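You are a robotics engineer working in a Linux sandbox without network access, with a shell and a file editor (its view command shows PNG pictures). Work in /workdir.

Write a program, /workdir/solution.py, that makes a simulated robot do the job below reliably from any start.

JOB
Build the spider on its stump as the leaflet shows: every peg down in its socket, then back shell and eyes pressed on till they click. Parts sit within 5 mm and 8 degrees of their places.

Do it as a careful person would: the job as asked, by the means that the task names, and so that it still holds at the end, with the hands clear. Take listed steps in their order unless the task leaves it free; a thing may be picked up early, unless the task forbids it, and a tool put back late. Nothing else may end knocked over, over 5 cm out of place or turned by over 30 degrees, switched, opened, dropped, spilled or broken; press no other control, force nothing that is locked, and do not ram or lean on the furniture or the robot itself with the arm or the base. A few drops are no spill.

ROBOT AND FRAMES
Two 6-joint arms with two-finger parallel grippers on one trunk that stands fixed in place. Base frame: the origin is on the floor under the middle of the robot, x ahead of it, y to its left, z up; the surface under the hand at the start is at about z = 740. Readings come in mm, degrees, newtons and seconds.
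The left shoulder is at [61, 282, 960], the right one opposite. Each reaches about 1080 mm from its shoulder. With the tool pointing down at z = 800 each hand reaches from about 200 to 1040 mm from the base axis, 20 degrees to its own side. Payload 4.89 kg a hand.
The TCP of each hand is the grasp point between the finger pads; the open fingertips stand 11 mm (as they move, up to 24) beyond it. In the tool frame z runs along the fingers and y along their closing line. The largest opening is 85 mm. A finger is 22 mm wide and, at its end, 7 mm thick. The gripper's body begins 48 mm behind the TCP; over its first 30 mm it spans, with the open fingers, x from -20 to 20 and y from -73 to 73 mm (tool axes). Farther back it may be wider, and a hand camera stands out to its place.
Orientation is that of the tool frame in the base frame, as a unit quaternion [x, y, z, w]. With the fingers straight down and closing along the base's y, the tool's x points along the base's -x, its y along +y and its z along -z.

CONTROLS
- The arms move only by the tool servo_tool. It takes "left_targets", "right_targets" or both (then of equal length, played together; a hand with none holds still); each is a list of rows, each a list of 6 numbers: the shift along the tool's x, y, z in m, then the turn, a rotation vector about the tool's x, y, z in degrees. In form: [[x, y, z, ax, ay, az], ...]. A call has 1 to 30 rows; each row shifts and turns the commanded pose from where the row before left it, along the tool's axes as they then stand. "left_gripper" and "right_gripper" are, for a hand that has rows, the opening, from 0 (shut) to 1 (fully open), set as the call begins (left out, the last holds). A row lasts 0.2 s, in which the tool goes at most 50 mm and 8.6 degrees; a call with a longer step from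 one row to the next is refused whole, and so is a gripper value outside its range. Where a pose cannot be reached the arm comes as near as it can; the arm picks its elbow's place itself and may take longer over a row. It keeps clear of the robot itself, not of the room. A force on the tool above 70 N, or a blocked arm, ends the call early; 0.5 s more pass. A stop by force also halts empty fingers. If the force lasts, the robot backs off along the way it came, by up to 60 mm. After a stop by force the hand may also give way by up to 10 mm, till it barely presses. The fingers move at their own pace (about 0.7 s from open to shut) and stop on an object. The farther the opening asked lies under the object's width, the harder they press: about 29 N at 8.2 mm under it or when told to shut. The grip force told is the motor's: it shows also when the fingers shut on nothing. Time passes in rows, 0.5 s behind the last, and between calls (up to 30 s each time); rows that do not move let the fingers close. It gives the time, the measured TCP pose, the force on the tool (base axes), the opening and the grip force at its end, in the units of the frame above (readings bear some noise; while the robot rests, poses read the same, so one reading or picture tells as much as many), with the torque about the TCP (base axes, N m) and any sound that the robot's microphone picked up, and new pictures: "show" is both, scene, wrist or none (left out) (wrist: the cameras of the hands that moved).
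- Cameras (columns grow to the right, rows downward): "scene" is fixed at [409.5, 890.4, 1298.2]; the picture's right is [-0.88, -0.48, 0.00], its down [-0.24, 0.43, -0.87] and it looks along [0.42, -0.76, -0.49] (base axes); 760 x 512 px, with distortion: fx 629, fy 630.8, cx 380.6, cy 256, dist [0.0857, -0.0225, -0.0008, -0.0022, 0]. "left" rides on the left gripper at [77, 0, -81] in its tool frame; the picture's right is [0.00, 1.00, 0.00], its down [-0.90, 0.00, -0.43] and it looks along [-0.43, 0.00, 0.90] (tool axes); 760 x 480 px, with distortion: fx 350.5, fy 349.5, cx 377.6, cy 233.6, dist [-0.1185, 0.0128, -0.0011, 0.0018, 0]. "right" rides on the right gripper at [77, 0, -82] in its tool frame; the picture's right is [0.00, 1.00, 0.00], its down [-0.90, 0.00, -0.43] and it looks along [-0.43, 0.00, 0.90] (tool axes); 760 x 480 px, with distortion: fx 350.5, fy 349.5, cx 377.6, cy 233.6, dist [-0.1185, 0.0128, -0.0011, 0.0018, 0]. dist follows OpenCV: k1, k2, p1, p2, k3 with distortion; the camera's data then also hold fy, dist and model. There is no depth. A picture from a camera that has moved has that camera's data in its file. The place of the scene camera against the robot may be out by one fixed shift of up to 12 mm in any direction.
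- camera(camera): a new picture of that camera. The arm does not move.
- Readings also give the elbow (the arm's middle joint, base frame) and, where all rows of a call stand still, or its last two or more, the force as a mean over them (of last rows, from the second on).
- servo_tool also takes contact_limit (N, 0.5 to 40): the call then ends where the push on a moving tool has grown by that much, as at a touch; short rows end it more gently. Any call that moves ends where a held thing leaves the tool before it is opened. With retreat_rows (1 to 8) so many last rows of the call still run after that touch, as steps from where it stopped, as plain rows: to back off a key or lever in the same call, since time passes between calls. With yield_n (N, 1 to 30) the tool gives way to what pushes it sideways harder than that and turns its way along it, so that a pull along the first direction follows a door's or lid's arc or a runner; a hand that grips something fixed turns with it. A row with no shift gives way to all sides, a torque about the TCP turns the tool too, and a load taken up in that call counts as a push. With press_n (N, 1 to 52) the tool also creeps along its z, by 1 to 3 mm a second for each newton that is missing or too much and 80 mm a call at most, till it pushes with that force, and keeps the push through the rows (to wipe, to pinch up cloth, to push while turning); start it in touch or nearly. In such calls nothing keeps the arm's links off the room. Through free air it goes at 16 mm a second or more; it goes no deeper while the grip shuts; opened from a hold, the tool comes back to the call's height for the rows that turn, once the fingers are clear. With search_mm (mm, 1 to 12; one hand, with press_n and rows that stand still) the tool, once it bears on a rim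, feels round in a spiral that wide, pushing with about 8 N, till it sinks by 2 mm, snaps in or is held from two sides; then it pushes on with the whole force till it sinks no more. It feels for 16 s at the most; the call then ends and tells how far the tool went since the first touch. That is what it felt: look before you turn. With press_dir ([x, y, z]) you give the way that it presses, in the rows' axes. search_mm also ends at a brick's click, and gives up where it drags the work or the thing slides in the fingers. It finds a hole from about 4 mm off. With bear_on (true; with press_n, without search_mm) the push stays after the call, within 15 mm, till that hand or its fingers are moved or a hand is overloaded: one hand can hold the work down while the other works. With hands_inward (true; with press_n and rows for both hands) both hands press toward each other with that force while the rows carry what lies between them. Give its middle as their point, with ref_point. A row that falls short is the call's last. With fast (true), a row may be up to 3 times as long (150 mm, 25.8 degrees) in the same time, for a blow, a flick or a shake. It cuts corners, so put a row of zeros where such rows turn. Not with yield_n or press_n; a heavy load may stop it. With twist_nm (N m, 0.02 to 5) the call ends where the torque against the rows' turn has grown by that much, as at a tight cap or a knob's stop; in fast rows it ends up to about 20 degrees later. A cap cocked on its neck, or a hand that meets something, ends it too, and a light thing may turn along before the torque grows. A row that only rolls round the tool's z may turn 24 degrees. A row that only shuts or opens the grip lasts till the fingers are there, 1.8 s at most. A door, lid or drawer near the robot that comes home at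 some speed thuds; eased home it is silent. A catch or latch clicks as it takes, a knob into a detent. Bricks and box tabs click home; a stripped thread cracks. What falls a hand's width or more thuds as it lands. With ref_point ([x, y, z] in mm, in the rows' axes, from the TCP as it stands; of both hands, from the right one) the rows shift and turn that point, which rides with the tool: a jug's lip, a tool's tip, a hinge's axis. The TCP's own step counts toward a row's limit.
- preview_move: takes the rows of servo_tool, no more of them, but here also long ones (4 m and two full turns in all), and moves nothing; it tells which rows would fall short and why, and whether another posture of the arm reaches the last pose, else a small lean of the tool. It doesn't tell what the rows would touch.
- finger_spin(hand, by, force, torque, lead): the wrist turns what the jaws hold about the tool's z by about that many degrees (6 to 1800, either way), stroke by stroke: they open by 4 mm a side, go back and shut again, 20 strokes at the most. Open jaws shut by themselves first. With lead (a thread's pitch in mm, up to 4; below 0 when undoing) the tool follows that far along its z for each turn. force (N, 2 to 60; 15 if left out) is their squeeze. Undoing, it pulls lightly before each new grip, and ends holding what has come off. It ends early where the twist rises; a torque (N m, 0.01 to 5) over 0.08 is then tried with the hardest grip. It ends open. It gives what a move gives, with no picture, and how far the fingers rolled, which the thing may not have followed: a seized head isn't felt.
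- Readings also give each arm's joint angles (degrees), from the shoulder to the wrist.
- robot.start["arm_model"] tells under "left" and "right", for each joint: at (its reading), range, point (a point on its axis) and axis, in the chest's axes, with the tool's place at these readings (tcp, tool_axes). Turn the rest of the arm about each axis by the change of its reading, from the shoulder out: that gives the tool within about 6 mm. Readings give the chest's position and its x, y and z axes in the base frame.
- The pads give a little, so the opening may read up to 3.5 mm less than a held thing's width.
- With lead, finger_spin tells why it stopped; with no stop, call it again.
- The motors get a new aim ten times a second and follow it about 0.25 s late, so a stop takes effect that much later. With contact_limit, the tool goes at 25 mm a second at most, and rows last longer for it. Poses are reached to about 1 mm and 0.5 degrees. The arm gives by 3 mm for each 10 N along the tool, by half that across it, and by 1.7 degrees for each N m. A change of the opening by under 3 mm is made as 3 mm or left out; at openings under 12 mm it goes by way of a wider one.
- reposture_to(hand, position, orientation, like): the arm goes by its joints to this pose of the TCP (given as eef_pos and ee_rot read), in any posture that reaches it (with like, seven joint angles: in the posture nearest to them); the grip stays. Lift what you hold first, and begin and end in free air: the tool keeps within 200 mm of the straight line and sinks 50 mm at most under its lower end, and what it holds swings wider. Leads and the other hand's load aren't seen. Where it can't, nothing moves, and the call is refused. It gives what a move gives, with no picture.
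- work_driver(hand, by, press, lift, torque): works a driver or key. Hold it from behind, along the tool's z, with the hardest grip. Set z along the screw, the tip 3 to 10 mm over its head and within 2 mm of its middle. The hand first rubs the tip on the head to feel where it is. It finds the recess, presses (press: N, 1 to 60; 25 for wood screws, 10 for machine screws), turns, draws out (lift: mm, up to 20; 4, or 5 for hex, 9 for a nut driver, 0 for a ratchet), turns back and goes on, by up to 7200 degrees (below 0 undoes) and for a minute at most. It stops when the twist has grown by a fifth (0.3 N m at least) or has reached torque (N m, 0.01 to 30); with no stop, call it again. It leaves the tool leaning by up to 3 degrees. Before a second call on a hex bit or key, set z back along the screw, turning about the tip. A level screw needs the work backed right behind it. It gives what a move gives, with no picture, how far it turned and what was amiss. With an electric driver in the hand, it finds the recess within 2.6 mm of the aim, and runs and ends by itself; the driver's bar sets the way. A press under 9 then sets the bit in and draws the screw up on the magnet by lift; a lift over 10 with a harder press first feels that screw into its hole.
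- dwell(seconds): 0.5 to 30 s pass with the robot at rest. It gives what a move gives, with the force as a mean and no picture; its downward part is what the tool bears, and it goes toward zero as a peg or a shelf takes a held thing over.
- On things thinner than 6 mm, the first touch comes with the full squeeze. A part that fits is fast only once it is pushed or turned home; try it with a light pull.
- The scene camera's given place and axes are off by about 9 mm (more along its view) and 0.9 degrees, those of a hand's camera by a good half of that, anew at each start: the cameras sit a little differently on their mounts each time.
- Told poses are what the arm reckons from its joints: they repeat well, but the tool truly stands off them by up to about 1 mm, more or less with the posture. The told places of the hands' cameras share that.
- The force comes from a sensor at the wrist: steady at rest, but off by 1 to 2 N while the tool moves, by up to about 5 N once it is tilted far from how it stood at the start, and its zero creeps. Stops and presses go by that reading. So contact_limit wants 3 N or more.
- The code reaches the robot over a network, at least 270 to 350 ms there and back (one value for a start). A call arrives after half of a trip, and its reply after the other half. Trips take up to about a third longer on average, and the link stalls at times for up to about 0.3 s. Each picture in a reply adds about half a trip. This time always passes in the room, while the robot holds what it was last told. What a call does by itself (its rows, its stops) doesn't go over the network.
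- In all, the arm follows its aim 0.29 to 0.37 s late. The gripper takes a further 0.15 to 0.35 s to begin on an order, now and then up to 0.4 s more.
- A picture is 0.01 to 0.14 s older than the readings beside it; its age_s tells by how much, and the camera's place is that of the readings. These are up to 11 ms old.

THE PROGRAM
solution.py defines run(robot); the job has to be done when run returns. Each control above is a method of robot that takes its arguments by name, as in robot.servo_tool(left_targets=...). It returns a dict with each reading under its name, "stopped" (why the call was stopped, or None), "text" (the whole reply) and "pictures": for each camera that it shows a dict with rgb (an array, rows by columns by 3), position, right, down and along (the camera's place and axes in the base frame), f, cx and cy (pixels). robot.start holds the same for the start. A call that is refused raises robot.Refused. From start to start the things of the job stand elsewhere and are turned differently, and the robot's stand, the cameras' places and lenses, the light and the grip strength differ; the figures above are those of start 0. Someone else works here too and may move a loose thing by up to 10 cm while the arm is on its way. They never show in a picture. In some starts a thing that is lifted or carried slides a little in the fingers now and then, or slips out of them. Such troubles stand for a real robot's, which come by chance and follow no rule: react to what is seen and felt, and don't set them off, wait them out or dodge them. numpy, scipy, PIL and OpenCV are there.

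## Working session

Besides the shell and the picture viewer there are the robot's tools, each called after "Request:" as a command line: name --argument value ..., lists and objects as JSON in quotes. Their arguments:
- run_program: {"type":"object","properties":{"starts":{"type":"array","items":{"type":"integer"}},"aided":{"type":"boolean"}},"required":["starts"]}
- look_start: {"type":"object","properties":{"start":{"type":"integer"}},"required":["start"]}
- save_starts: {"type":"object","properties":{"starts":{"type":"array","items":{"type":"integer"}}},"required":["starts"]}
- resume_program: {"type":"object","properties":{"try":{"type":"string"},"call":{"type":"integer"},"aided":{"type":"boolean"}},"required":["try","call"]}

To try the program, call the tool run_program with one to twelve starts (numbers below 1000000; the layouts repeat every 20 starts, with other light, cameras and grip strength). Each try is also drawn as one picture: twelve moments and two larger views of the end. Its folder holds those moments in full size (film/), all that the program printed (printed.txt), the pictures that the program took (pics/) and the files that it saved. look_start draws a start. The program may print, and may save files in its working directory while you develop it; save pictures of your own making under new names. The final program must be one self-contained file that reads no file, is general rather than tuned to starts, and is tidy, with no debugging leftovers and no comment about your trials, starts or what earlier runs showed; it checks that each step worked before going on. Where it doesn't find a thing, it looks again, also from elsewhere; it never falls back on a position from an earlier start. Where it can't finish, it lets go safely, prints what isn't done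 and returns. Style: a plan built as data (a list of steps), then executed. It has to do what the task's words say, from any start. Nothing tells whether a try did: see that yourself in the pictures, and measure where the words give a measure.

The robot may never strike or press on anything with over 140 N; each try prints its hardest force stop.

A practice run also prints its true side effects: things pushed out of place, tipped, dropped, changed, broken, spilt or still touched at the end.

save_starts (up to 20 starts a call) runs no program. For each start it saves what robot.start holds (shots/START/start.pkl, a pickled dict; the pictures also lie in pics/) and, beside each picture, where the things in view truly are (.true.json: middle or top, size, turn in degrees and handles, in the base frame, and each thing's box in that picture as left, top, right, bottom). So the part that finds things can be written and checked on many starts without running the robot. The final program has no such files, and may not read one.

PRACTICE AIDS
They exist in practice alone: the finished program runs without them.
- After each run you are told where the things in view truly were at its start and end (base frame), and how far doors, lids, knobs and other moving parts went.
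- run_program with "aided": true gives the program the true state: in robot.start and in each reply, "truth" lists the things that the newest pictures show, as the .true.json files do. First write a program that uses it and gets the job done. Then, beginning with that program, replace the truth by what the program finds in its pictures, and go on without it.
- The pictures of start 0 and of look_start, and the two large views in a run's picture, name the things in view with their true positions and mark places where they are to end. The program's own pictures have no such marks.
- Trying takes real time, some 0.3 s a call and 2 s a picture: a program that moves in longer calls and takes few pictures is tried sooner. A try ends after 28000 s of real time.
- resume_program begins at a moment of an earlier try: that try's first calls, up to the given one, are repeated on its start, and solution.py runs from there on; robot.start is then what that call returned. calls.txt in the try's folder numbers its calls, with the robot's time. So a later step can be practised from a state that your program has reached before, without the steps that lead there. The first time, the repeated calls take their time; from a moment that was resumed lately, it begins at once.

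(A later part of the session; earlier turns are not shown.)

View /workdir/tmp/z.jpg

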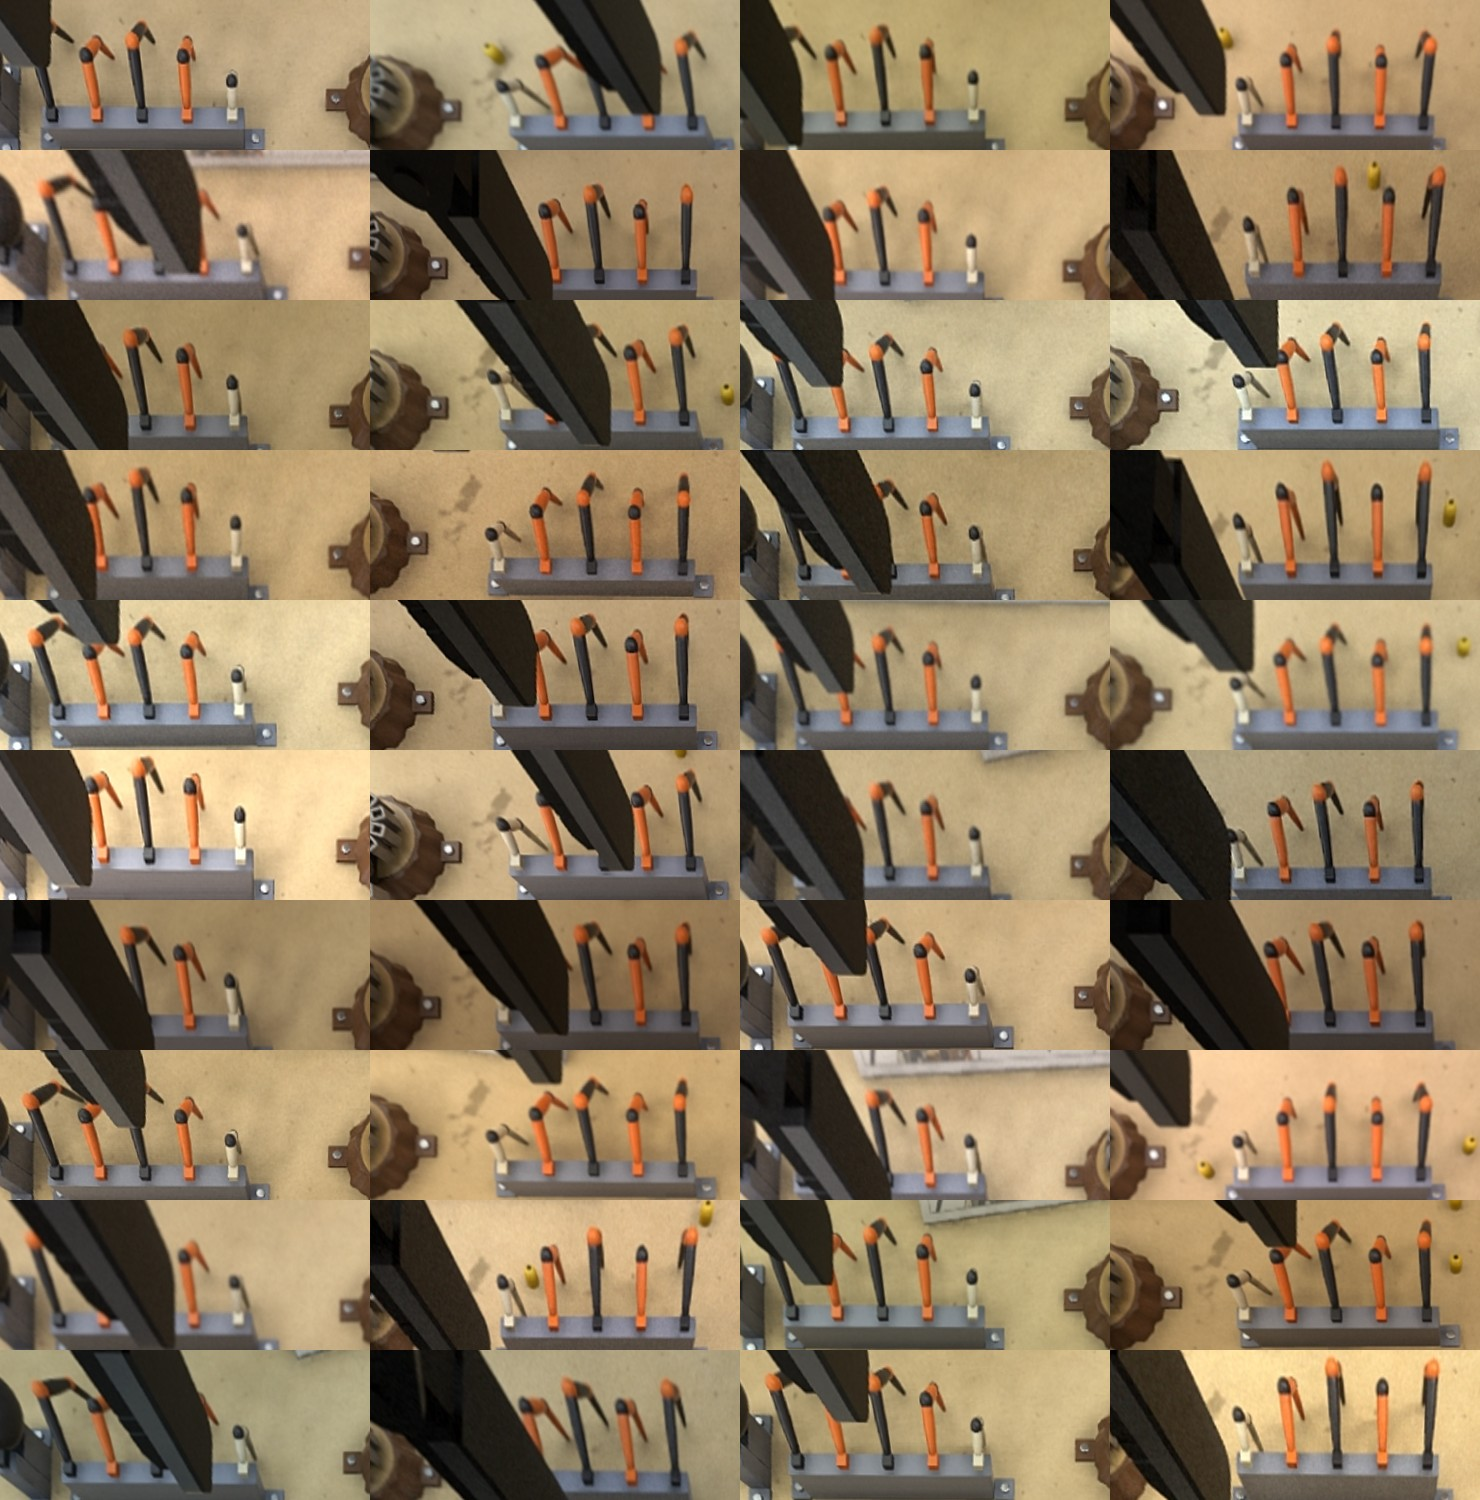

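```bash
mkdir -p /workdir/src; cd /workdir; cat > src/a_geometry.py <<'E'
import itertools
from collections import namedtuple

import cv2
import numpy as np
from scipy.ndimage import map_coordinates
from scipy.spatial import ConvexHull, cKDTree
from scipy.spatial.transform import Rotation


# ---------------------------------------------------------------- geometry

def frame(pos=(0, 0, 0), yaw=0.0, pitch=0.0, roll=0.0):
    """A 4x4 pose from a place and turns about z, then the new y, then the new x."""
    T = np.eye(4)
    T[:3, :3] = Rotation.from_euler("ZYX", [yaw, pitch, roll], degrees=True).as_matrix()
    T[:3, 3] = pos
    return T


def twist(x):
    """A 4x4 pose from a shift and a rotation vector."""
    T = np.eye(4)
    T[:3, :3] = cv2.Rodrigues(np.radians(np.asarray(x[3:6], float)))[0]
    T[:3, 3] = x[:3]
    return T


def untwist(T):
    return np.r_[T[:3, 3], Rotation.from_matrix(T[:3, :3]).as_rotvec(degrees=True)]


def inv(T):
    return np.linalg.inv(T)


def apply(T, points):
    return np.asarray(points, float) @ T[:3, :3].T + T[:3, 3]


def shifted(T, x=0.0, y=0.0, z=0.0):
    """The pose T moved along the base axes."""
    return frame((x, y, z)) @ T


def heading(T):
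    return np.degrees(np.arctan2(T[1, 0], T[0, 0]))


def tilt(T):
    return np.degrees(np.arccos(np.clip(T[2, 2], -1, 1)))


def wrap(angle):
    return (angle + 180.0) % 360.0 - 180.0


def norm(v):
    return np.linalg.norm(v, axis=-1)


def ramp(v, low, high):
    return np.clip((v - low) / (high - low), 0, 1)


def lattice(centre, half, step):
    """Places on a level grid round a centre."""
    xs, ys = (np.arange(-h, h + step / 2, step) for h in half)
    return np.array(centre, float) + np.stack(np.meshgrid(xs, ys, [0.0]), -1).reshape(-1, 3)


# ---------------------------------------------------------------- shapes

def ball(centre, radii, n=160):
    k = np.arange(n) + 0.5
    z, turn = 1 - 2 * k / n, k * np.pi * (3 - 5 ** 0.5)
    s = np.sqrt(1 - z * z)
    return np.array(centre) + np.c_[s * np.cos(turn), s * np.sin(turn), z] * radii


def ring(centre, radius, n=32):
    turn = np.arange(n) * 2 * np.pi / n
    return np.array(centre) + radius * np.c_[np.cos(turn), np.sin(turn), 0 * turn]


def lathe(profile, x=0.0, y=0.0, n=32):
    """An upright round body from (radius, height) pairs."""
    return np.vstack([ring((x, y, z), r, n) for r, z in profile])


def rod(start, end, radii):
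    """A round bar between two (x, z) places, its radii spread evenly along it."""
    dx, dz = np.subtract(end, start)
    heights = np.linspace(0, np.hypot(dx, dz), len(radii))
    along = frame((start[0], 0, start[1]), pitch=np.degrees(np.arctan2(dx, dz)))
    return apply(along, lathe(zip(radii, heights), n=24))


def box(xs, ys, zs, rounding=0.0):
    if not rounding:
        return np.array(list(itertools.product(xs, ys, zs)), float)
    core = box(*[(lo + rounding, hi - rounding) for lo, hi in (xs, ys, zs)])
    caps = np.array([d for d in itertools.product((-1, 0, 1), repeat=3) if any(d)])
    return (core[:, None] + rounding * caps / norm(caps)[:, None]).reshape(-1, 3)


class Piece:
    """A convex body. Its tone names the colour step at its outline; a flat piece hides nothing."""

    def __init__(self, points, tone=None):
        self.tone, self.planes = tone, None
        if np.ptp(points[:, 2]) > 0:
            hull = ConvexHull(points)
            points, self.planes = points[hull.vertices], np.unique(hull.equations.round(5), axis=0)
        self.points = points
        self.centre = (points.min(0) + points.max(0)) / 2
        self.radius = norm(points - self.centre).max()

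    def hides(self, points, eye, margin):
        """Which of the lines from the points to the eye pass through the piece."""
        hidden = np.zeros(len(points), bool)
        if self.planes is None:
            return hidden
        way = eye - points
        near = norm(np.cross(self.centre - points, way)) < (self.radius + 2 * margin) * norm(way)
        out = points[near] @ self.planes[:, :3].T + self.planes[:, 3] - margin
        rate = way[near] @ self.planes[:, :3].T + 1e-12
        enter = np.where(rate < 0, -out / rate, 0).max(1, initial=0)
        leave = np.where(rate > 0, -out / rate, 1).min(1, initial=1)
        hidden[near] = enter < leave
        return hidden

    def gap(self, points):
        """A lower bound on each point's distance from the piece, below zero inside it."""
        gap = norm(points - self.centre) - self.radius
        near = gap < 30
        if self.planes is not None:
            gap[near] = np.maximum(gap[near], (points[near] @ self.planes[:, :3].T + self.planes[:, 3]).max(1))
        return gap
E
cat > src/c_vision.py <<'E'


# ---------------------------------------------------------------- pictures

BENCH_RGB = np.array([200.0, 175.0, 132.0])
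STEPS = {  # the colour mix that falls when one leaves a piece of that tone
    "dark": (-0.4, -0.4, -0.2), "light": (0.35, 0.35, 0.3), "cream": (0.3, 0.4, 0.3),
    "orange": (0.8, -0.4, -0.4), "red": (0.8, -0.9, 0.0), "yellow": (0.4, 0.4, -1.0),
}


class View:
    """One picture of a hand's camera, balanced on the bench's colour."""

    def __init__(self, picture, hand, opening):
        self.hand, self.lens = hand, picture
        self.told = np.eye(4)
        u, _, vt = np.linalg.svd(np.stack([picture[k] for k in ("right", "down", "along")], 1))
        self.told[:3, :3], self.told[:3, 3] = u @ vt, picture["position"]
        self.tool = self.told @ inv(CAMERA_ON_TOOL)
        self.fingers = (gripper(opening)[:FINGER_PIECES], self.tool)
        self.rgb = picture["rgb"].astype(np.float32)
        self.rgb *= (BENCH_RGB / self.bench_colour()).astype(np.float32)
        self.classes, self.steps = None, {}

    @property
    def pose(self):
        return self.told @ self.hand.mount

    def bench_colour(self):
        rgb = self.rgb[::4, ::4].reshape(-1, 3)
        r, g, b = rgb.T + 1
        tan = (g > 90) & (r / g > 1.0) & (r / g < 1.3) & (b / g > 0.6) & (b / g < 0.86)
        return np.median(rgb[tan], axis=0) if tan.sum() > 500 else BENCH_RGB

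    def pixels(self, points, pose=None):
        """Where points in the base frame show in the picture."""
        q = apply(inv(self.pose if pose is None else pose), points)
        depth = np.maximum(q[..., 2], 1e-3)
        x, y = np.clip(q[..., 0] / depth, -2, 2), np.clip(q[..., 1] / depth, -2, 2)
        k1, k2, p1, p2, k3 = self.lens["dist"]
        r2 = x * x + y * y
        gain = 1 + r2 * (k1 + r2 * (k2 + r2 * k3))
        u = x * gain + 2 * p1 * x * y + p2 * (r2 + 2 * x * x)
        v = y * gain + 2 * p2 * x * y + p1 * (r2 + 2 * y * y)
        return np.stack([self.lens["f"] * u + self.lens["cx"], self.lens["fy"] * v + self.lens["cy"]], -1)

    def covers(self, pixels, border=0):
        size = np.array(self.rgb.shape[1::-1])
        return ((pixels >= border) & (pixels <= size - 1 - border)).all(-1)

    def colour_class(self, name):
        """A map of how well each pixel matches a named colour."""
        if self.classes is None:
            r, g, b = cv2.split(cv2.GaussianBlur(self.rgb, (0, 0), 0.8))
            warm, tan, bright = (r - g) / (r + g + 12), (g - b) / (g + b + 12), (r + g + b) / BENCH_RGB.sum()
            plain = ramp(warm, 0.2, 0.13) * ramp(tan, 0.3, 0.22)
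            self.classes = {
                "orange": ramp(warm, 0.16, 0.26) * ramp(tan, 0.14, 0.24) * ramp(r, 60, 100),
                "red": ramp(warm, 0.25, 0.4) * ramp(tan, 0.24, 0.12),
                "yellow": ramp(tan, 0.26, 0.4) * ramp(warm, 0.22, 0.15),
                "brown": ramp(warm, 0.1, 0.15) * ramp(bright, 0.75, 0.6),
                "dark": ramp(bright, 0.58, 0.4) * plain,
                "grey": ramp(tan, 0.12, 0.08) * ramp(bright, 0.3, 0.45) * ramp(bright, 1.15, 1.0) * plain,
                "steel": ramp(tan, 0.05, 0.0) * ramp(bright, 0.3, 0.45) * plain,
                "cream": ramp(bright, 0.6, 0.85) * ramp(tan, 0.0, 0.04) * ramp(tan, 0.17, 0.11) * plain,
                "bench": ramp(bright, 0.35, 0.5) * ramp(tan, 0.075, 0.105) * ramp(tan, 0.28, 0.22)
                * ramp(warm, 0.16, 0.12),
            }
        return self.classes[name]

    def shows(self, name, points):
        """How well the picture has that colour at the points; 0 outside it."""
        pixels = self.pixels(points)
        image = self.colour_class(name)
        u, v = np.rint(pixels[..., 0]).astype(int), np.rint(pixels[..., 1]).astype(int)
        return image[v.clip(0, image.shape[0] - 1), u.clip(0, image.shape[1] - 1)] * self.covers(pixels)

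    def step_image(self, tone):
        if tone not in self.steps:
            self.steps[tone] = cv2.GaussianBlur(self.rgb @ np.float32(STEPS[tone]), (0, 0), 0.7)
        return self.steps[tone]

    def hidden(self, points, bodies, margin=0.8):
        """Which points lie behind the fingers or behind one of the (pieces, pose) bodies."""
        hidden = np.zeros(len(points), bool)
        for pieces, pose in [self.fingers, *bodies]:
            local, eye = apply(inv(pose), points), apply(inv(pose), self.pose[:3, 3])
            for piece in pieces:
                hidden |= piece.hides(local, eye, margin)
        return hidden


def colour_score(view, marks, poses):
    """For each pose, how well the picture shows the model's (colour, points) marks."""
    score = np.ones(len(poses))
    for name, points in marks:
        placed = np.einsum("nij,kj->nki", poses[:, :3, :3], points) + poses[:, None, :3, 3]
        score *= 0.05 + 0.95 * view.shows(name, placed).mean(1)
    return score ** (1 / len(marks))


def search(view, marks, places, turns, count=1, apart=20.0):
    """The best (score, pose) matches of the marks over all places and turns, kept apart."""
    best, poses = np.zeros(len(places)), np.zeros((len(places), 4, 4))
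    for turn in turns:
        trial = np.tile(turn, (len(places), 1, 1))
        trial[:, :3, 3] += places
        score = colour_score(view, marks, trial)
        better = score > best
        best[better], poses[better] = score[better], trial[better]
    found = []
    for _ in range(count):
        k = best.argmax()
        top = (best >= 0.97 * best[k]) & (norm(places - places[k]) < apart / 2)
        found.append((best[k], shifted(poses[k], *(places[top].mean(0) - places[k]))))
        best = np.where(norm(places - places[k]) < apart, 0, best)
    return found


# ---------------------------------------------------------------- fitting outlines

Edges = namedtuple("Edges", "points pixels normals weights expected")
Fit = namedtuple("Fit", "x support spread")


def outline(view, pieces, pose, bodies):
    """Points on the pieces' visible outlines (model frame), their outward pixel normals and tones."""
    seen_from = inv(view.pose) @ pose
    points, normals, tones, owners = [], [], [], []
    for k, piece in enumerate(pieces):
        q = apply(seen_from, piece.points)
        if piece.tone is None or q[:, 2].min() < 20:
            continue
        flat = view.lens["f"] * q[:, :2] / q[:, 2:]
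        order = cv2.convexHull(flat.astype(np.float32), returnPoints=False).ravel()
        order = np.r_[order, order[0]]
        lengths = norm(np.diff(flat[order], axis=0))
        run = np.r_[0, np.cumsum(lengths)]
        at = np.arange(1.0, run[-1], 2.5)
        side = np.searchsorted(run, at) - 1
        keep = (lengths[side] < 10) | (np.minimum(at - run[side], run[side + 1] - at) > 2)
        at, side = at[keep], side[keep]
        start, way = piece.points[order[side]], piece.points[order[side + 1]] - piece.points[order[side]]
        here = start + way * ((at - run[side]) / lengths[side])[:, None]
        along = view.pixels(apply(pose, here + 0.01 * way)) - view.pixels(apply(pose, here))
        points.append(here)
        normals.append(np.c_[along[:, 1], -along[:, 0]] / (norm(along)[:, None] + 1e-12))
        tones += [piece.tone] * len(here)
        owners += [k] * len(here)
    if not points:
        return np.zeros((0, 3)), np.zeros((0, 2)), np.array([])
    points, normals, tones, owners = np.vstack(points), np.vstack(normals), np.array(tones), np.array(owners)
    placed = apply(pose, points)
    seen = view.covers(view.pixels(placed), 10) & ~view.hidden(placed, bodies)
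    eye = inv(seen_from)[:3, 3]
    for k, piece in enumerate(pieces):
        seen &= ~piece.hides(points, eye, 0.3) | (owners == k)
    return points[seen], normals[seen], tones[seen]


def find_edges(view, pieces, pose, bodies, reach):
    """For each outline point, the colour step of its kind within reach pixels along its normal."""
    points, normals, tones = outline(view, pieces, pose, bodies)
    pixels = view.pixels(apply(pose, points))
    offsets = np.arange(-reach - 1, reach + 1.1, 0.5)
    lines = pixels[:, None] + offsets[None, :, None] * normals[:, None]
    profile = np.zeros(lines.shape[:2])
    for tone in set(tones):
        mine = tones == tone
        profile[mine] = map_coordinates(view.step_image(tone), [lines[mine, :, 1], lines[mine, :, 0]],
                                        order=1, mode="nearest")
    fall, offsets = profile[:, :-2] - profile[:, 2:], offsets[1:-1]
    before, mid, after = fall[:, :-2], fall[:, 1:-1], fall[:, 2:]
    peaks = np.where((mid >= before) & (mid > after) & (mid > 2.5), mid, 0)
    rows, k = np.arange(len(points)), (np.sqrt(peaks) / (1 + (offsets[1:-1] / reach) ** 2)).argmax(1)
    before, mid, after, found = before[rows, k], mid[rows, k], after[rows, k], peaks[rows, k] > 0
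    offset = offsets[k + 1] + 0.25 * (before - after) / np.minimum(before - 2 * mid + after, -1e-6)
    return Edges(points[found], (pixels + offset[:, None] * normals)[found], normals[found],
                 np.minimum(mid[found] / 12, 1), len(points))


def fit_outlines(sightings, sigma, reaches, start=None):
    """Least squares of outline misses. A sighting is (view, pieces, bodies, place), where
    place(x) gives the model's pose as that view's told camera would see it; sigma is the prior on x."""
    sigma = np.asarray(sigma, float)
    x = np.zeros(len(sigma)) if start is None else np.array(start, float)
    for reach in reaches:
        edges = [find_edges(view, pieces, place(x), bodies, reach) for view, pieces, bodies, place in sightings]
        weights = np.concatenate([e.weights for e in edges])

        def misses(y):
            return np.concatenate([((view.pixels(apply(place(y), e.points)) - e.pixels) * e.normals).sum(1)
                                   for (view, _, _, place), e in zip(sightings, edges)])

        miss = misses(x)
        slope = np.stack([(misses(x + 0.01 * d) - miss) / 0.01 for d in np.eye(len(x))], 1)
        change = np.zeros(len(x))
        for scale in np.geomspace(reach, 0.25 * reach, 6):
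            trust = weights / (1 + ((miss + slope @ change) / scale) ** 2) ** 2
            normal = slope.T @ (slope * trust[:, None]) + np.diag(sigma ** -2.0)
            change = -np.linalg.solve(normal, slope.T @ (trust * miss) + x / sigma ** 2)
        x = x + change
    support = (abs(misses(x)) < 0.8).sum() / max(sum(e.expected for e in edges), 20)
    return Fit(x, support, np.sqrt(np.diag(np.linalg.inv(normal))))


def fit_pose(views, pieces, pose, sigma, bodies=(), reaches=(5, 3, 2, 1.5), start=None):
    """The pose refined on the views; sigma is the room for each shift and turn in the model's axes."""
    sightings = [(view, pieces, bodies, lambda x: pose @ twist(x)) for view in views]
    fit = fit_outlines(sightings, np.maximum(sigma, 1e-3), reaches, start)
    return pose @ twist(fit.x), fit
E
cat > src/b_models.py <<'E'


# ---------------------------------------------------------------- the robot's hand

DOWN = frame(pitch=180)
CAMERA_ON_TOOL = frame((77, 0, -82), pitch=-25.46) @ frame(yaw=90)
FINGER_PIECES = 6


def fingertip(opening):
    """How far the fingertips stand beyond the TCP."""
    return np.sqrt(57.15 ** 2 - (opening / 2 - 5) ** 2) - 32.3


def gripper(opening):
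    """The hand as convex pieces in the tool frame, the fingers first."""
    half, tip = opening / 2, fingertip(opening)
    finger = [
        box((-11, 11), (half, half + 7), (tip - 37.5, tip)),
        np.vstack([box((-8, 8), (half + 7, half + 12), (tip - 4, tip - 3)),
                   box((-14, 14), (half + 7, half + 20), (tip - 40, tip - 38))]),
        np.vstack([box((-20, 20), (half + 1, half + 31), (tip - 50, tip - 38)),
                   box((-20, 20), (6, min(half + 55, 73)), (-90, -72))]),
    ]
    body = [box((-40, 40), (-45, 45), (-250, -80)), box((-57, -25), (-25, 25), (-120, -80)),
            box((40, 94), (-22, 22), (-125, -78))]
    return [Piece(p) for p in finger + [p * (1, -1, 1) for p in finger] + body]


# ---------------------------------------------------------------- the kit

BENCH_Z = 740.0
SEAT_Z = 782.0  # tops of the sockets and racks; the frames of the stump and of the pegs lie at this height
PEG_LENGTH = 12.0


def socket(x, y, yaw):
    return frame((x, y, 0), yaw)


def leg_socket(yaw):
    return frame(yaw=yaw) @ frame((30, 0, 0))


ABDOMEN_SOCKETS = [socket(31, 0, 0)]
LONG_SOCKETS = [leg_socket(a) for a in (42, -42, 138, -138)]
SHORT_SOCKETS = [leg_socket(a) for a in (74, -74, 106, -106)]
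FEELER_SOCKETS = [socket(-72, 17, 174), socket(-72, -17, -174)]
SOCKETS = ABDOMEN_SOCKETS + LONG_SOCKETS + SHORT_SOCKETS + FEELER_SOCKETS
SHELL_SEATS = [frame((0, 0, 8))]
EYE_SEATS = [frame((-46, 12.5, 17)), frame((-46, -12.5, 17))]

STUMP = (
    [Piece(apply(s, box((-4.85, 4.85), (-3.85, 3.85), [0])), "dark") for s in SOCKETS]
    + [Piece(lathe([(4, 8), (4, 14)]), "light"), Piece(lathe([(11, -1), (11, 8)]), "dark")]
    + [Piece(lathe([(3, 17), (3, 22.5)], *s[:2, 3]), "light") for s in EYE_SEATS]
    + [Piece(lathe([(7, 0), (7, 17)], *s[:2, 3])) for s in EYE_SEATS]
    + [Piece(ball((-44, 0, -1), (16, 22, 14))), Piece(lathe([(52, -42), (44, -16), (36, -1)]))]
)
STUMP_MARKS = [
    ("dark", np.array([s[:3, 3] for s in SOCKETS])),
    ("dark", np.array([(-44, 0, 12), (-36, 0, 10), (-52, 0, 10), (0, 8, 8), (0, -8, 8), (-8, 0, 8)])),
    ("grey", ring((0, 0, -1), 19, 12)),
    ("grey", np.vstack([apply(s, [(0, 5, 0), (0, -5, 0), (6, 0, 0)]) for s in FEELER_SOCKETS])),
    ("brown", np.array([(x, y, -36) for x in (-5, 5) for y in (-52, 52)], float)),
    ("bench", ring((0, 0, -42), 100, 12)),
]

Kind = namedtuple("Kind", "name pieces marks grasp width opening")


def limb(name, knee, ankle, foot, tone, joint, grasp_z, width):
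    """A leg or feeler in the frame of its peg: x runs out along it, z up."""
    hip = (5.5, 3.5)
    pieces = [
        Piece(box((-6.5, 6.5), (-5, 5), (0, 6), 0.8), tone),
        Piece(box((-4.5, 4.5), (-3.5, 3.5), (-PEG_LENGTH, 0), 0.6), tone),
        Piece(rod(hip, knee, (3.4, 4.7, 5.3, 5.4, 5.2)), tone),
        Piece(rod(knee, ankle, (5.2, 5.2, 5.0, 4.6, 4.0)), tone),
        Piece(rod(ankle, foot, (3.6, 3.6, 3.3, 2.7, 1.7)), tone),
        Piece(ball((knee[0], 0, knee[1]), 6.0), joint),
        Piece(ball((ankle[0], 0, ankle[1]), 4.5), joint),
    ]

    def line(start, end, y=0.0):
        return np.array([(x, y, z) for x, z in np.linspace(start, end, 5)[1:4]])

    marks = [(tone, np.vstack([line(hip, knee), box((-3, 3), (-2.5, 2.5), [6])])),
             (tone, np.vstack([line(knee, ankle)[1:], line(ankle, foot)])),
             (joint, box((knee[0] - 2, knee[0] + 2), (-2.5, 2.5), [knee[1] + 3])),
             ("bench", np.vstack([line(knee, ankle, y) for y in (-13, 13)]))]
    return Kind(name, pieces, marks, (knee[0], 0, grasp_z), width, 24.0)


LONG_LEG = limb("long leg", (47, 38), (89, 6), (109, -41), "dark", "orange", 34, 10.5)
SHORT_LEG = limb("short leg", (40, 31), (74, 6), (91, -41), "orange", "dark", 30, 10.9)
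FEELER = limb("feeler", (22, 23), (41, 4), (49, -41), "cream", "dark", 28, 10.0)
E
cat > build.py <<'E'
import glob,sys
src=''.join(open(f).read() for f in sorted(glob.glob('/workdir/src/*.py')))
open('/workdir/main.py','w').write(src)
if len(sys.argv)>1:
    tail=''.join(open(f'/workdir/{f}').read() for f in sys.argv[1:] if f!='final')
    open('/workdir/solution.py','w').write(src+tail)
E
cat > dv.py <<'E'
from main import *
import pickle,time
np.set_printoptions(precision=2,suppress=True,linewidth=200)
class H:
    def __init__(s,x=np.zeros(6)): s.mount=twist(x)
def load(run): return {t:(h,p,e) for t,h,p,e in pickle.load(open(f'/workdir/runs/{run}/log.pkl','rb'))}
def draw(view,items,centre=None,size=(240,240),k=3,bodies=(),label='',wire=()):
    if centre is None: c=np.array([380,240])
    else: c=view.pixels(np.array(centre,float))
    x0=int(np.clip(c[0]-size[0]/2,0,760-size[0]));y0=int(np.clip(c[1]-size[1]/2,0,480-size[1]))
    im=np.clip(view.rgb[y0:y0+size[1],x0:x0+size[0],::-1]*1.0,0,255)
    im=(255*(im/255)**0.8).astype(np.uint8)
    im=cv2.resize(im,None,fx=k,fy=k,interpolation=cv2.INTER_CUBIC)
    for pieces,pose in items:
        P,N,T=outline(view,pieces,pose,bodies)
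        for q in view.pixels(apply(pose,P)):
            cv2.circle(im,tuple(np.rint((((q-[x0,y0])+.5)*k-.5)*16).astype(int)),14,(0,255,0),-1,cv2.LINE_AA,4)
    for pieces,pose in wire:
        for p in pieces:
            w=apply(pose,p.points)
            if apply(inv(view.pose),w)[:,2].min()<5: continue
            q=((view.pixels(w)-[x0,y0]+.5)*k-.5).astype(np.int32)
            cv2.polylines(im,[cv2.convexHull(q)],True,(255,255,0),1)
    im=im[::-1,::-1].copy();cv2.putText(im,label,(3,14),0,.5,(255,0,255),1,cv2.LINE_AA);return im
def sheet(ims,n,f='/workdir/tmp/z.jpg'):
    ims=list(ims)
    while len(ims)%n: ims.append(ims[0]*0)
    cv2.imwrite(f,np.vstack([np.hstack(ims[i:i+n]) for i in range(0,len(ims),n)]),[1,90])
E
python3 build.py; cat > t1.py <<'E'
from dv import *
def calib(views,h,stump):
    n=len(views)
    def place(k,v):
        return lambda x: v.told@m0@inv(twist(x[:6])) @ inv(v.told@m0) @ shifted(stump@twist(np.r_[x[6:9],0,0,x[9]]),*x[10+3*k:13+3*k])
    m0=h.mount
    return place
for run,Y in(('006_start1',26),('006_start3',-24)):
  L=load(run)
  for hn in('left','right'):
    h=H()
    views=[View(L[f'cal{hn}{i}'][1],h,85) for i in range(5)]
    t0=time.time()
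    (sc,S),=search(views[0],STUMP_MARKS,lattice((800,0,SEAT_Z),(200,300),4),[frame(yaw=a) for a in(-20,-10,0,10,20)]);print(sc,untwist(S),time.time()-t0)
    P=[]
    for v in views:
        (sc,p),=search(v,STUMP_MARKS,lattice(S[:3,3],(20,20),1.5),[frame(yaw=heading(S)+a) for a in(-6,-3,0,3,6)])
        p2,f=fit_pose([v],STUMP,p,(3,3,5,.5,.5,3),reaches=(5,4,3,2,1.5));print('  ',round(sc,2),untwist(p),untwist(p2),round(f.support,2),f.spread);P.append(p2)
    if hn=='right': sheet([draw(v,[(STUMP,p)],p[:3,3]+[-15,0,0],(260,260),2,wire=[v.fingers]) for v,p in zip(views,P)]+[draw(View(L['1closed'][1],H(),10.5),[],None,(260,260),2)],3)
L=load('005_start0');h=H(np.load('tmp/c0.npy'))
ims=[]
for t,w in(('pre',25.7),('closed',10.5)):
    v=View(L[t][1],h,w);ims.append(draw(v,[(LONG_LEG.pieces,frame((780,396.8,782))),(SHORT_LEG.pieces,frame((780,351.8,782))),(FEELER.pieces,frame((780,306.8,782)))],None,(760,480),2,wire=[v.fingers]))
sheet(ims[:1],1,'tmp/s.jpg')
E
python3 t1.py
```

```text
0.9570301314028942 [826.  20. 782.   0.   0.   0.] 0.7397923469543457
   0.99 [826.  20. 782.   0.   0.   0.] [826.83  19.13 777.96  -0.24   0.02  -0.51] 0.85 [0.22 0.12 0.54 0.37 0.33 0.14]
   1.0 [826.25  20.25 782.     0.     0.     0.  ] [826.72  19.49 778.78  -0.41   0.    -0.49] 0.88 [0.11 0.08 0.23 0.25 0.21 0.09]
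   0.89 [832.  28. 782.   0.   0.   0.] [830.5   29.07 778.73  -0.08  -0.08  -0.43] 0.9 [0.06 0.15 0.3  0.28 0.23 0.13]
   0.87 [828.5  33.  782.    0.    0.    0. ] [825.99  33.49 778.61   0.03   0.07  -0.41] 0.89 [0.14 0.15 0.38 0.29 0.24 0.13]
   0.86 [818.75  25.5  782.     0.     0.     0.  ] [817.    23.46 779.09  -0.07   0.29  -0.53] 0.93 [0.07 0.17 0.3  0.27 0.21 0.13]
0.908457090871214 [824.  24. 782.   0.   0.   0.] 0.6818957328796387
   0.96 [824.   25.5 782.    0.    0.    0. ] [824.93  25.35 773.31   0.03  -0.07  -0.2 ] 0.98 [0.16 0.1  0.46 0.34 0.35 0.12]
   0.94 [822.38  25.38 782.     0.     0.     0.  ] [824.7   25.14 773.71   0.07   0.12  -0.2 ] 0.96 [0.09 0.06 0.21 0.24 0.26 0.07]
   0.83 [827.25  29.5  782.     0.     0.     0.  ] [825.64  25.59 773.34  -0.15  -0.01  -0.21] 0.98 [0.05 0.12 0.27 0.27 0.21 0.1 ]
   0.83 [828.  28. 782.   0.   0.   0.] [825.87  25.28 773.7   -0.09  -0.09  -0.21] 0.97 [0.11 0.11 0.33 0.28 0.22 0.1 ]
   0.82 [826.5  20.5 782.    0.    0.    0. ] [825.55  24.65 773.41   0.     0.25  -0.17] 0.96 [0.05 0.14 0.3  0.27 0.22 0.11]
0.9731663217380191 [828. -28. 782.   0.   0.   0.] 0.6728024482727051
   1.0 [828.25 -27.   782.     0.     0.     0.  ] [828.68 -26.91 782.55  -0.02  -0.2    0.24] 0.95 [0.19 0.1  0.47 0.33 0.34 0.12]
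   0.99 [827.5 -27.  782.    0.    0.    0. ] [828.19 -26.99 782.99   0.11  -0.35   0.24] 0.97 [0.09 0.06 0.19 0.21 0.21 0.07]
   0.89 [828.25 -22.5  782.     0.     0.     0.  ] [829.14 -22.59 783.08   0.22   0.37   0.33] 0.95 [0.05 0.12 0.26 0.25 0.21 0.1 ]
   0.87 [825.25 -21.   782.     0.     0.     0.  ] [826.31 -20.76 782.93   0.01   0.52   0.31] 0.93 [0.12 0.12 0.34 0.27 0.23 0.11]
   0.87 [823.   -27.75 782.     0.     0.     0.  ] [823.61 -26.22 783.45  -0.28  -0.13   0.25] 0.95 [0.05 0.14 0.25 0.25 0.2  0.11]
0.8861148916809102 [822. -20. 782.   0.   0.   0.] 0.673149824142456
   0.96 [821.5 -19.  782.    0.    0.    0. ] [820.34 -20.11 791.12  -0.14  -0.02  -0.54] 0.97 [0.14 0.08 0.37 0.31 0.31 0.1 ]
   0.82 [825.   -19.83 782.     0.     0.     0.  ] [820.32 -19.97 791.32  -0.11  -0.04  -0.57] 0.99 [0.07 0.05 0.15 0.19 0.17 0.06]
   0.81 [829.5 -23.  782.    0.    0.    0. ] [828.88 -19.17 791.32  -0.08   0.27  -0.55] 0.96 [0.04 0.09 0.2  0.24 0.17 0.08]
   0.85 [829.  -26.5 782.    0.    0.    3. ] [830.58 -23.78 791.09   0.04   0.16  -0.52] 0.96 [0.1  0.09 0.27 0.24 0.19 0.09]
   0.81 [821.5  -23.12 782.     0.     0.     0.  ] [821.25 -27.95 791.2   -0.02  -0.07  -0.48] 0.95 [0.05 0.11 0.22 0.23 0.18 0.09]
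```

View /workdir/tmp/s.jpg

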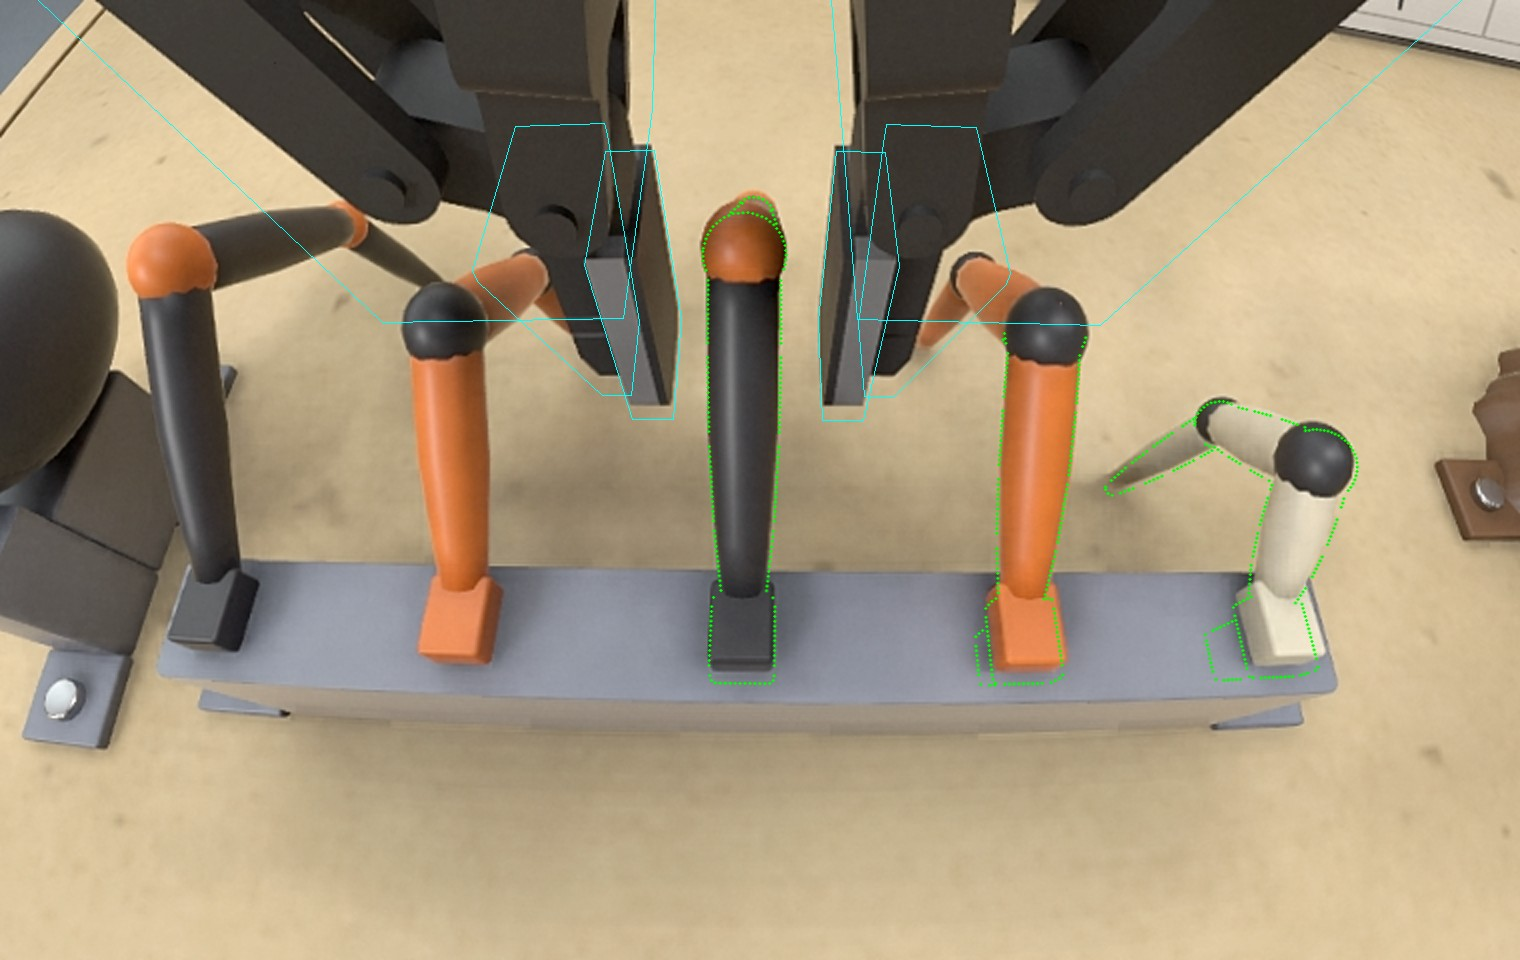

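```bash
cd /workdir; cat > src/d_hand.py <<'E'


# ---------------------------------------------------------------- moving an arm

STILL = [0.0] * 6
TRAVEL_Z = 925.0  # TCP height at which a held leg's foot clears the spider's knees


class Failure(Exception):
    """A step that did not work."""


def tool_pose(pos, yaw=0.0, lean=0.0):
    """The fingers down, leaning by lean toward the heading yaw; the camera trails behind."""
    return frame(pos, yaw, -lean) @ DOWN


class Hand:
    """An arm with its gripper and camera. Its pose is reckoned from the camera's steady readings."""

    def __init__(self, robot, name):
        self.robot, self.name, self.side = robot, name, 1 if name == "left" else -1
        self.base = np.add(robot.start["chest position"], robot.start["arm_model"][name]["point"][0])
        self.mount = np.eye(4)
        self.stump = None
        self.reading = robot.start
        self.pose = View(robot.start["pictures"][name], self, self.opening).tool
        self.bias = self.pose[:3, 3] - self.reading[name + "_eef_pos"]

    @property
    def opening(self):
        return self.reading[self.name + "_width"]

    @property
    def force(self):
        return np.array(self.reading[self.name + "_contact_force"])

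    def measured(self):
        T = np.eye(4)
        T[:3, :3] = Rotation.from_quat(self.reading[self.name + "_ee_rot"]).as_matrix()
        T[:3, 3] = self.reading[self.name + "_eef_pos"] + self.bias
        return T

    def posture(self, T):
        """The stretch from shoulder to wrist (817 mm at most), the arm's swing and the wrist's roll."""
        wrist = T[:3, 3] - 242 * T[:3, 2] - self.base
        swing = np.arctan2(wrist[1], wrist[0]) + self.side * np.arcsin(134 / max(norm(wrist[:2]), 135))
        inward = self.side * np.array([np.sin(swing), -np.cos(swing), 0])
        ahead = self.side * np.cross(inward, T[:3, 2])
        ahead /= norm(ahead) + 1e-9
        roll = np.arctan2(np.cross(ahead, T[:3, 0]) @ T[:3, 2], -ahead @ T[:3, 0])
        return norm(wrist - 134 * inward - 100 * ahead), np.degrees(swing), np.degrees(roll)

    def reaches(self, *poses):
        return all(300 < stretch < 806 and abs(roll) < 168 for stretch, _, roll in map(self.posture, poses))

    def angles(self, T):
        """The tool's yaw, pitch and roll, the yaw counted the way round that the wrist allows."""
        angles = Rotation.from_matrix((T @ DOWN)[:3, :3]).as_euler("ZYX", degrees=True)
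        _, swing, roll = self.posture(T)
        angles[0] = swing + roll + wrap(angles[0] - swing - roll)
        return angles

    def rows(self, targets, step):
        rows, at = [], self.pose
        for target in targets:
            start, end = (np.r_[T[:3, 3], self.angles(T)] for T in (at, target))
            count = int(max(norm(end[:3] - start[:3]) / step, abs(end[3:] - start[3:]).sum() / 8)) + 1
            for x in np.linspace(start, end, count + 1)[1:]:
                to = frame(x[:3], *x[3:]) @ DOWN
                rows.append(untwist(inv(at) @ to) * (1e-3, 1e-3, 1e-3, 1, 1, 1))
                at = to
        return rows

    def servo(self, rows, opening=None, **options):
        if opening is not None:
            options[self.name + "_gripper"] = float(np.clip(opening / 85, 0, 1))
        options[self.name + "_targets"] = [[float(v) for v in row] for row in rows]
        self.reading = self.robot.servo_tool(**options)
        for row in rows:
            self.pose = self.pose @ twist(np.multiply(row, (1e3, 1e3, 1e3, 1, 1, 1)))
        off = untwist(inv(self.pose) @ self.measured())
        if self.reading["stopped"] or norm(off[:3]) > 2.5 or norm(off[3:]) > 1.5:
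            self.pose = self.measured()
        return self.reading

    def move(self, *targets, step=40.0, opening=None):
        """Go through the poses in straight lines."""
        rows = self.rows(targets, step) + [STILL]
        for first in range(0, len(rows), 30):
            if self.servo(rows[first:first + 30], opening)["stopped"]:
                raise Failure(f"the {self.name} arm was stopped: {self.reading['stopped']}")
        if norm(self.pose[:3, 3] - targets[-1][:3, 3]) > 8:
            raise Failure(f"the {self.name} arm fell short of its goal")

    def feel(self, target, force=4.0, step=4.0):
        """Go toward the pose and stop at a touch; tells whether there was one."""
        return bool(self.servo(self.rows([target], step)[:30], contact_limit=force)["stopped"])

    def travel(self, target, opening=None):
        """Go to the pose over the top of everything on the bench."""
        way = [shifted(T, z=TRAVEL_Z - T[2, 3]) for T in (self.pose, target) if T[2, 3] < TRAVEL_Z - 1]
        self.move(*way, target, opening=opening)

    def grip(self, opening):
        self.servo([STILL], opening)
        return self.opening

    def look(self):
        view = View(self.robot.camera(camera=self.name)["pictures"][self.name], self, self.opening)
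        self.pose = view.tool
        self.bias += 0.3 * (self.pose[:3, 3] - self.reading[self.name + "_eef_pos"] - self.bias)
        return view

    def park(self):
        self.travel(tool_pose((560, 430 * self.side, 980)))
E
cat > dbg.py <<'E'


# ---- development only
import pickle as _pk, time as _time
_LOG=[];_F=open('dev.txt','w')
def note(*a):
    print(*[np.round(x,2).tolist() if isinstance(x,(np.ndarray,float,np.floating)) else x for x in a],file=_F,flush=True)
_look=Hand.look;_servo=Hand.servo
def _dlook(self,tag=None):
    import sys
    cmd=self.pose.copy();cam=self.robot.camera;got={}
    class R:
        def camera(s,**k): got.update(cam(**k));return got
    rb=self.robot;self.robot=R()
    try: v=_look(self)
    finally: self.robot=rb
    tag=tag or f'{len(_LOG)}_{sys._getframe(1).f_code.co_name}'
    _LOG.append((tag,self.name,got['pictures'][self.name],dict(w=self.opening,mount=self.mount.copy(),stump=self.stump,truth=got.get('truth'),t=self.reading['time_s'])))
    note('look',tag,self.name,self.reading['time_s'],v.tool[:3,3],'off',untwist(inv(cmd)@v.tool),'w',self.opening)
    return v
def _dservo(self,rows,opening=None,**o):
    r=_servo(self,rows,opening,**o)
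    ex=[l[:200] for l in r['text'].split('\n') if not l.startswith(('left','right','chest','time'))]
    if ex or r['stopped']: note('   !',r['time_s'],[e[:75] if 'changed by as much' in e else e for e in ex],self.measured()[:3,3],self.force,self.opening)
    return r
Hand.look=_dlook;Hand.servo=_dservo
def _save(): _pk.dump(_LOG,open('log.pkl','wb'))
E
cat > exp1.py <<'E'
def run(robot):
    try: job(robot)
    finally: _save()
def aim(h,p,dist,yaw,lean):
    T=tool_pose((0,0,0),yaw,lean);c=T@CAMERA_ON_TOOL
    d=c[:3,:3]@np.array([0,-0.2,0.98])
    return shifted(T,*(np.array(p)-dist*d-c[:3,3]))
def job(robot):
    L,R=Hand(robot,'left'),Hand(robot,'right');Y=76
    def see(h,tag,p,dist,yaw,lean):
        T=aim(h,p,dist,yaw,lean)
        if not h.reaches(T,shifted(T,z=max(0,925-T[2,3]))): note('skip',tag,h.posture(T));return
        h.travel(T);h.look(tag);note(h.posture(T),h.reading[h.name+'_joint angles'])
    R.park()
    for h in(L,R):
        for i,(d,yaw,lean) in enumerate(((220,0,0),(150,0,0),(150,0,35),(150,90,0),(150,90,35),(150,-90,0),(150,-90,35),(150,140*h.side,0),(150,-140*h.side,10),(165,0,-10),(170,45*-h.side,30),(170,45*h.side,30))):
            see(h,f'cal{h.name}{i}',(815,Y,782),d,yaw,lean)
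        h.park()
    for i,(p,d,yaw,lean) in enumerate((((810,180,790),140,0,0),((810,180,790),150,90,45),((810,180,790),150,45,30),((810,180,790),150,140,10),((820,225,790),150,90,20),((820,270,790),160,0,0),((820,270,790),160,0,30),((820,270,790),160,90,10),((820,315,790),160,-90,10),((820,360,790),170,-45,20),((820,315,790),170,150,0),((820,360,790),160,0,0),((815,430,790),160,0,0),((815,430,790),160,0,35),((815,430,790),160,-90,45),((815,430,790),160,-90,0),((815,430,790),160,-150,10))):
        see(L,f'rack{i}',(p[0],p[1]+Y,p[2]),d,yaw,lean)
    for i,(d,yaw,lean) in enumerate(((150,0,0),(140,0,25),(140,0,50),(140,90,0),(140,-90,40))):
        see(R,f'shell{i}',(644,-152,755),d,yaw,lean);see(R,f'eye{i}',(770,-410,748),d,yaw,lean)
    for k,(name,src,g,op) in enumerate((('long',(780,270),(47,34),24),('short',(780,225),(40,30),24),('feeler',(780,180),(22,28),24),('abd',(790,430),(40,16),62))):
        T=tool_pose((src[0]+g[0],Y+src[1],782+g[1]),0,0)
        L.travel(shifted(T,z=40),op);L.look(name+'pre');L.move(T,step=15);L.grip(0);L.look(name+'closed')
        L.move(shifted(T,z=16),step=5);L.travel(tool_pose((760,150,930),0,0));L.look(name+'held')
        R.travel(aim(R,(760-g[0]/2,150,930-g[1]),150,90,62));R.look(name+'side')
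        R.travel(aim(R,(760-g[0],150,930-g[1]),170,50,62));R.look(name+'side2')
        R.travel(tool_pose((660,-150,950),0,0))
        L.travel(shifted(T,z=18));L.look(name+'back');L.feel(shifted(T,z=-1));L.grip(op)
    L.park()
E
python3 build.py dbg.py exp1.py
```

```text
(no output)
```

Request:
run_program --starts '[7]' --aided true

```text
start 7: the program crashed; ended at 365 s after 157 calls; force stops 1, the hardest at 70 N; side effects: sp belly is still touched; picture: runs/007_start7/film.png
truly, at the start (base frame, mm): long spider leg middle [832.0, 346.0, 783.0], turned 0.0 degrees; long spider leg middle [832.0, 436.0, 783.0], turned 0.0 degrees; long spider leg middle [832.0, -194.0, 783.0], turned 0.0 degrees; long spider leg middle [832.0, -284.0, 783.0], turned 0.0 degrees; short spider leg middle [823.0, 301.0, 779.0], turned 0.0 degrees; short spider leg middle [823.0, 391.0, 779.0], turned 0.0 degrees; short spider leg middle [823.0, -149.0, 779.0], turned 0.0 degrees; short spider leg middle [823.0, -239.0, 779.0], turned 0.0 degrees; spider feeler middle [803.0, 256.0, 775.0], turned 0.0 degrees; spider feeler middle [803.0, -104.0, 775.0], turned 0.0 degrees; spider abdomen middle [824.0, 506.0, 794.0], turned 0.0 degrees; back shell middle [644.0, -152.0, 755.0], turned -36.0 degrees; spider eye middle [770.0, -410.0, 748.0], turned -171.0 degrees; spider eye middle [993.0, -254.0, 748.0], turned -142.0 degrees
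truly, at the end (base frame, mm): long spider leg middle [832.0, 345.0, 783.0], turned 0.0 degrees; long spider leg middle [832.0, 436.0, 783.0], turned 0.0 degrees; long spider leg middle [832.0, -194.0, 783.0], turned 0.0 degrees; long spider leg middle [832.0, -284.0, 783.0], turned 0.0 degrees; short spider leg middle [823.0, 300.0, 779.0], turned 0.0 degrees; short spider leg middle [823.0, 391.0, 779.0], turned 0.0 degrees; short spider leg middle [823.0, -149.0, 779.0], turned 0.0 degrees; short spider leg middle [823.0, -239.0, 779.0], turned 0.0 degrees; spider feeler middle [803.0, 255.0, 775.0], turned 0.0 degrees; spider feeler middle [803.0, -104.0, 775.0], turned 0.0 degrees; spider abdomen middle [736.0, 147.0, 924.0], turned -7.0 degrees; back shell middle [644.0, -152.0, 755.0], turned -36.0 degrees; spider eye middle [784.0, -485.0, 748.0], turned 151.0 degrees; spider eye middle [993.0, -254.0, 748.0], turned -142.0 degrees; spider leaflet middle [1044.0, 46.0, 873.0], turned -99.0 degrees
Traceback (most recent call last):
  File "solution.py", line 593, in run
    try: job(robot)
         ~~~^^^^^^^
  File "solution.py", line 619, in job
    R.travel(aim(R,(760-g[0],150,930-g[1]),170,50,62));R.look(name+'side2')
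    ~~~~~~~~^^^^^^^^^^^^^^^^^^^^^^^^^^^^^^^^^^^^^^^^^^
  File "solution.py", line 551, in travel
    self.move(*way, target, opening=opening)
    ~~~~~~~~~^^^^^^^^^^^^^^^^^^^^^^^^^^^^^^^
  File "solution.py", line 540, in move
    raise Failure(f"the {self.name} arm was stopped: {self.reading['stopped']}")
<run_path>.Failure: the right arm was stopped: stopped in row 7 (right hand): the force on the tool passed its limit at 70 N (the readings are from after the stop) (hand on the other arm); the commanded pose is now the measured one
```

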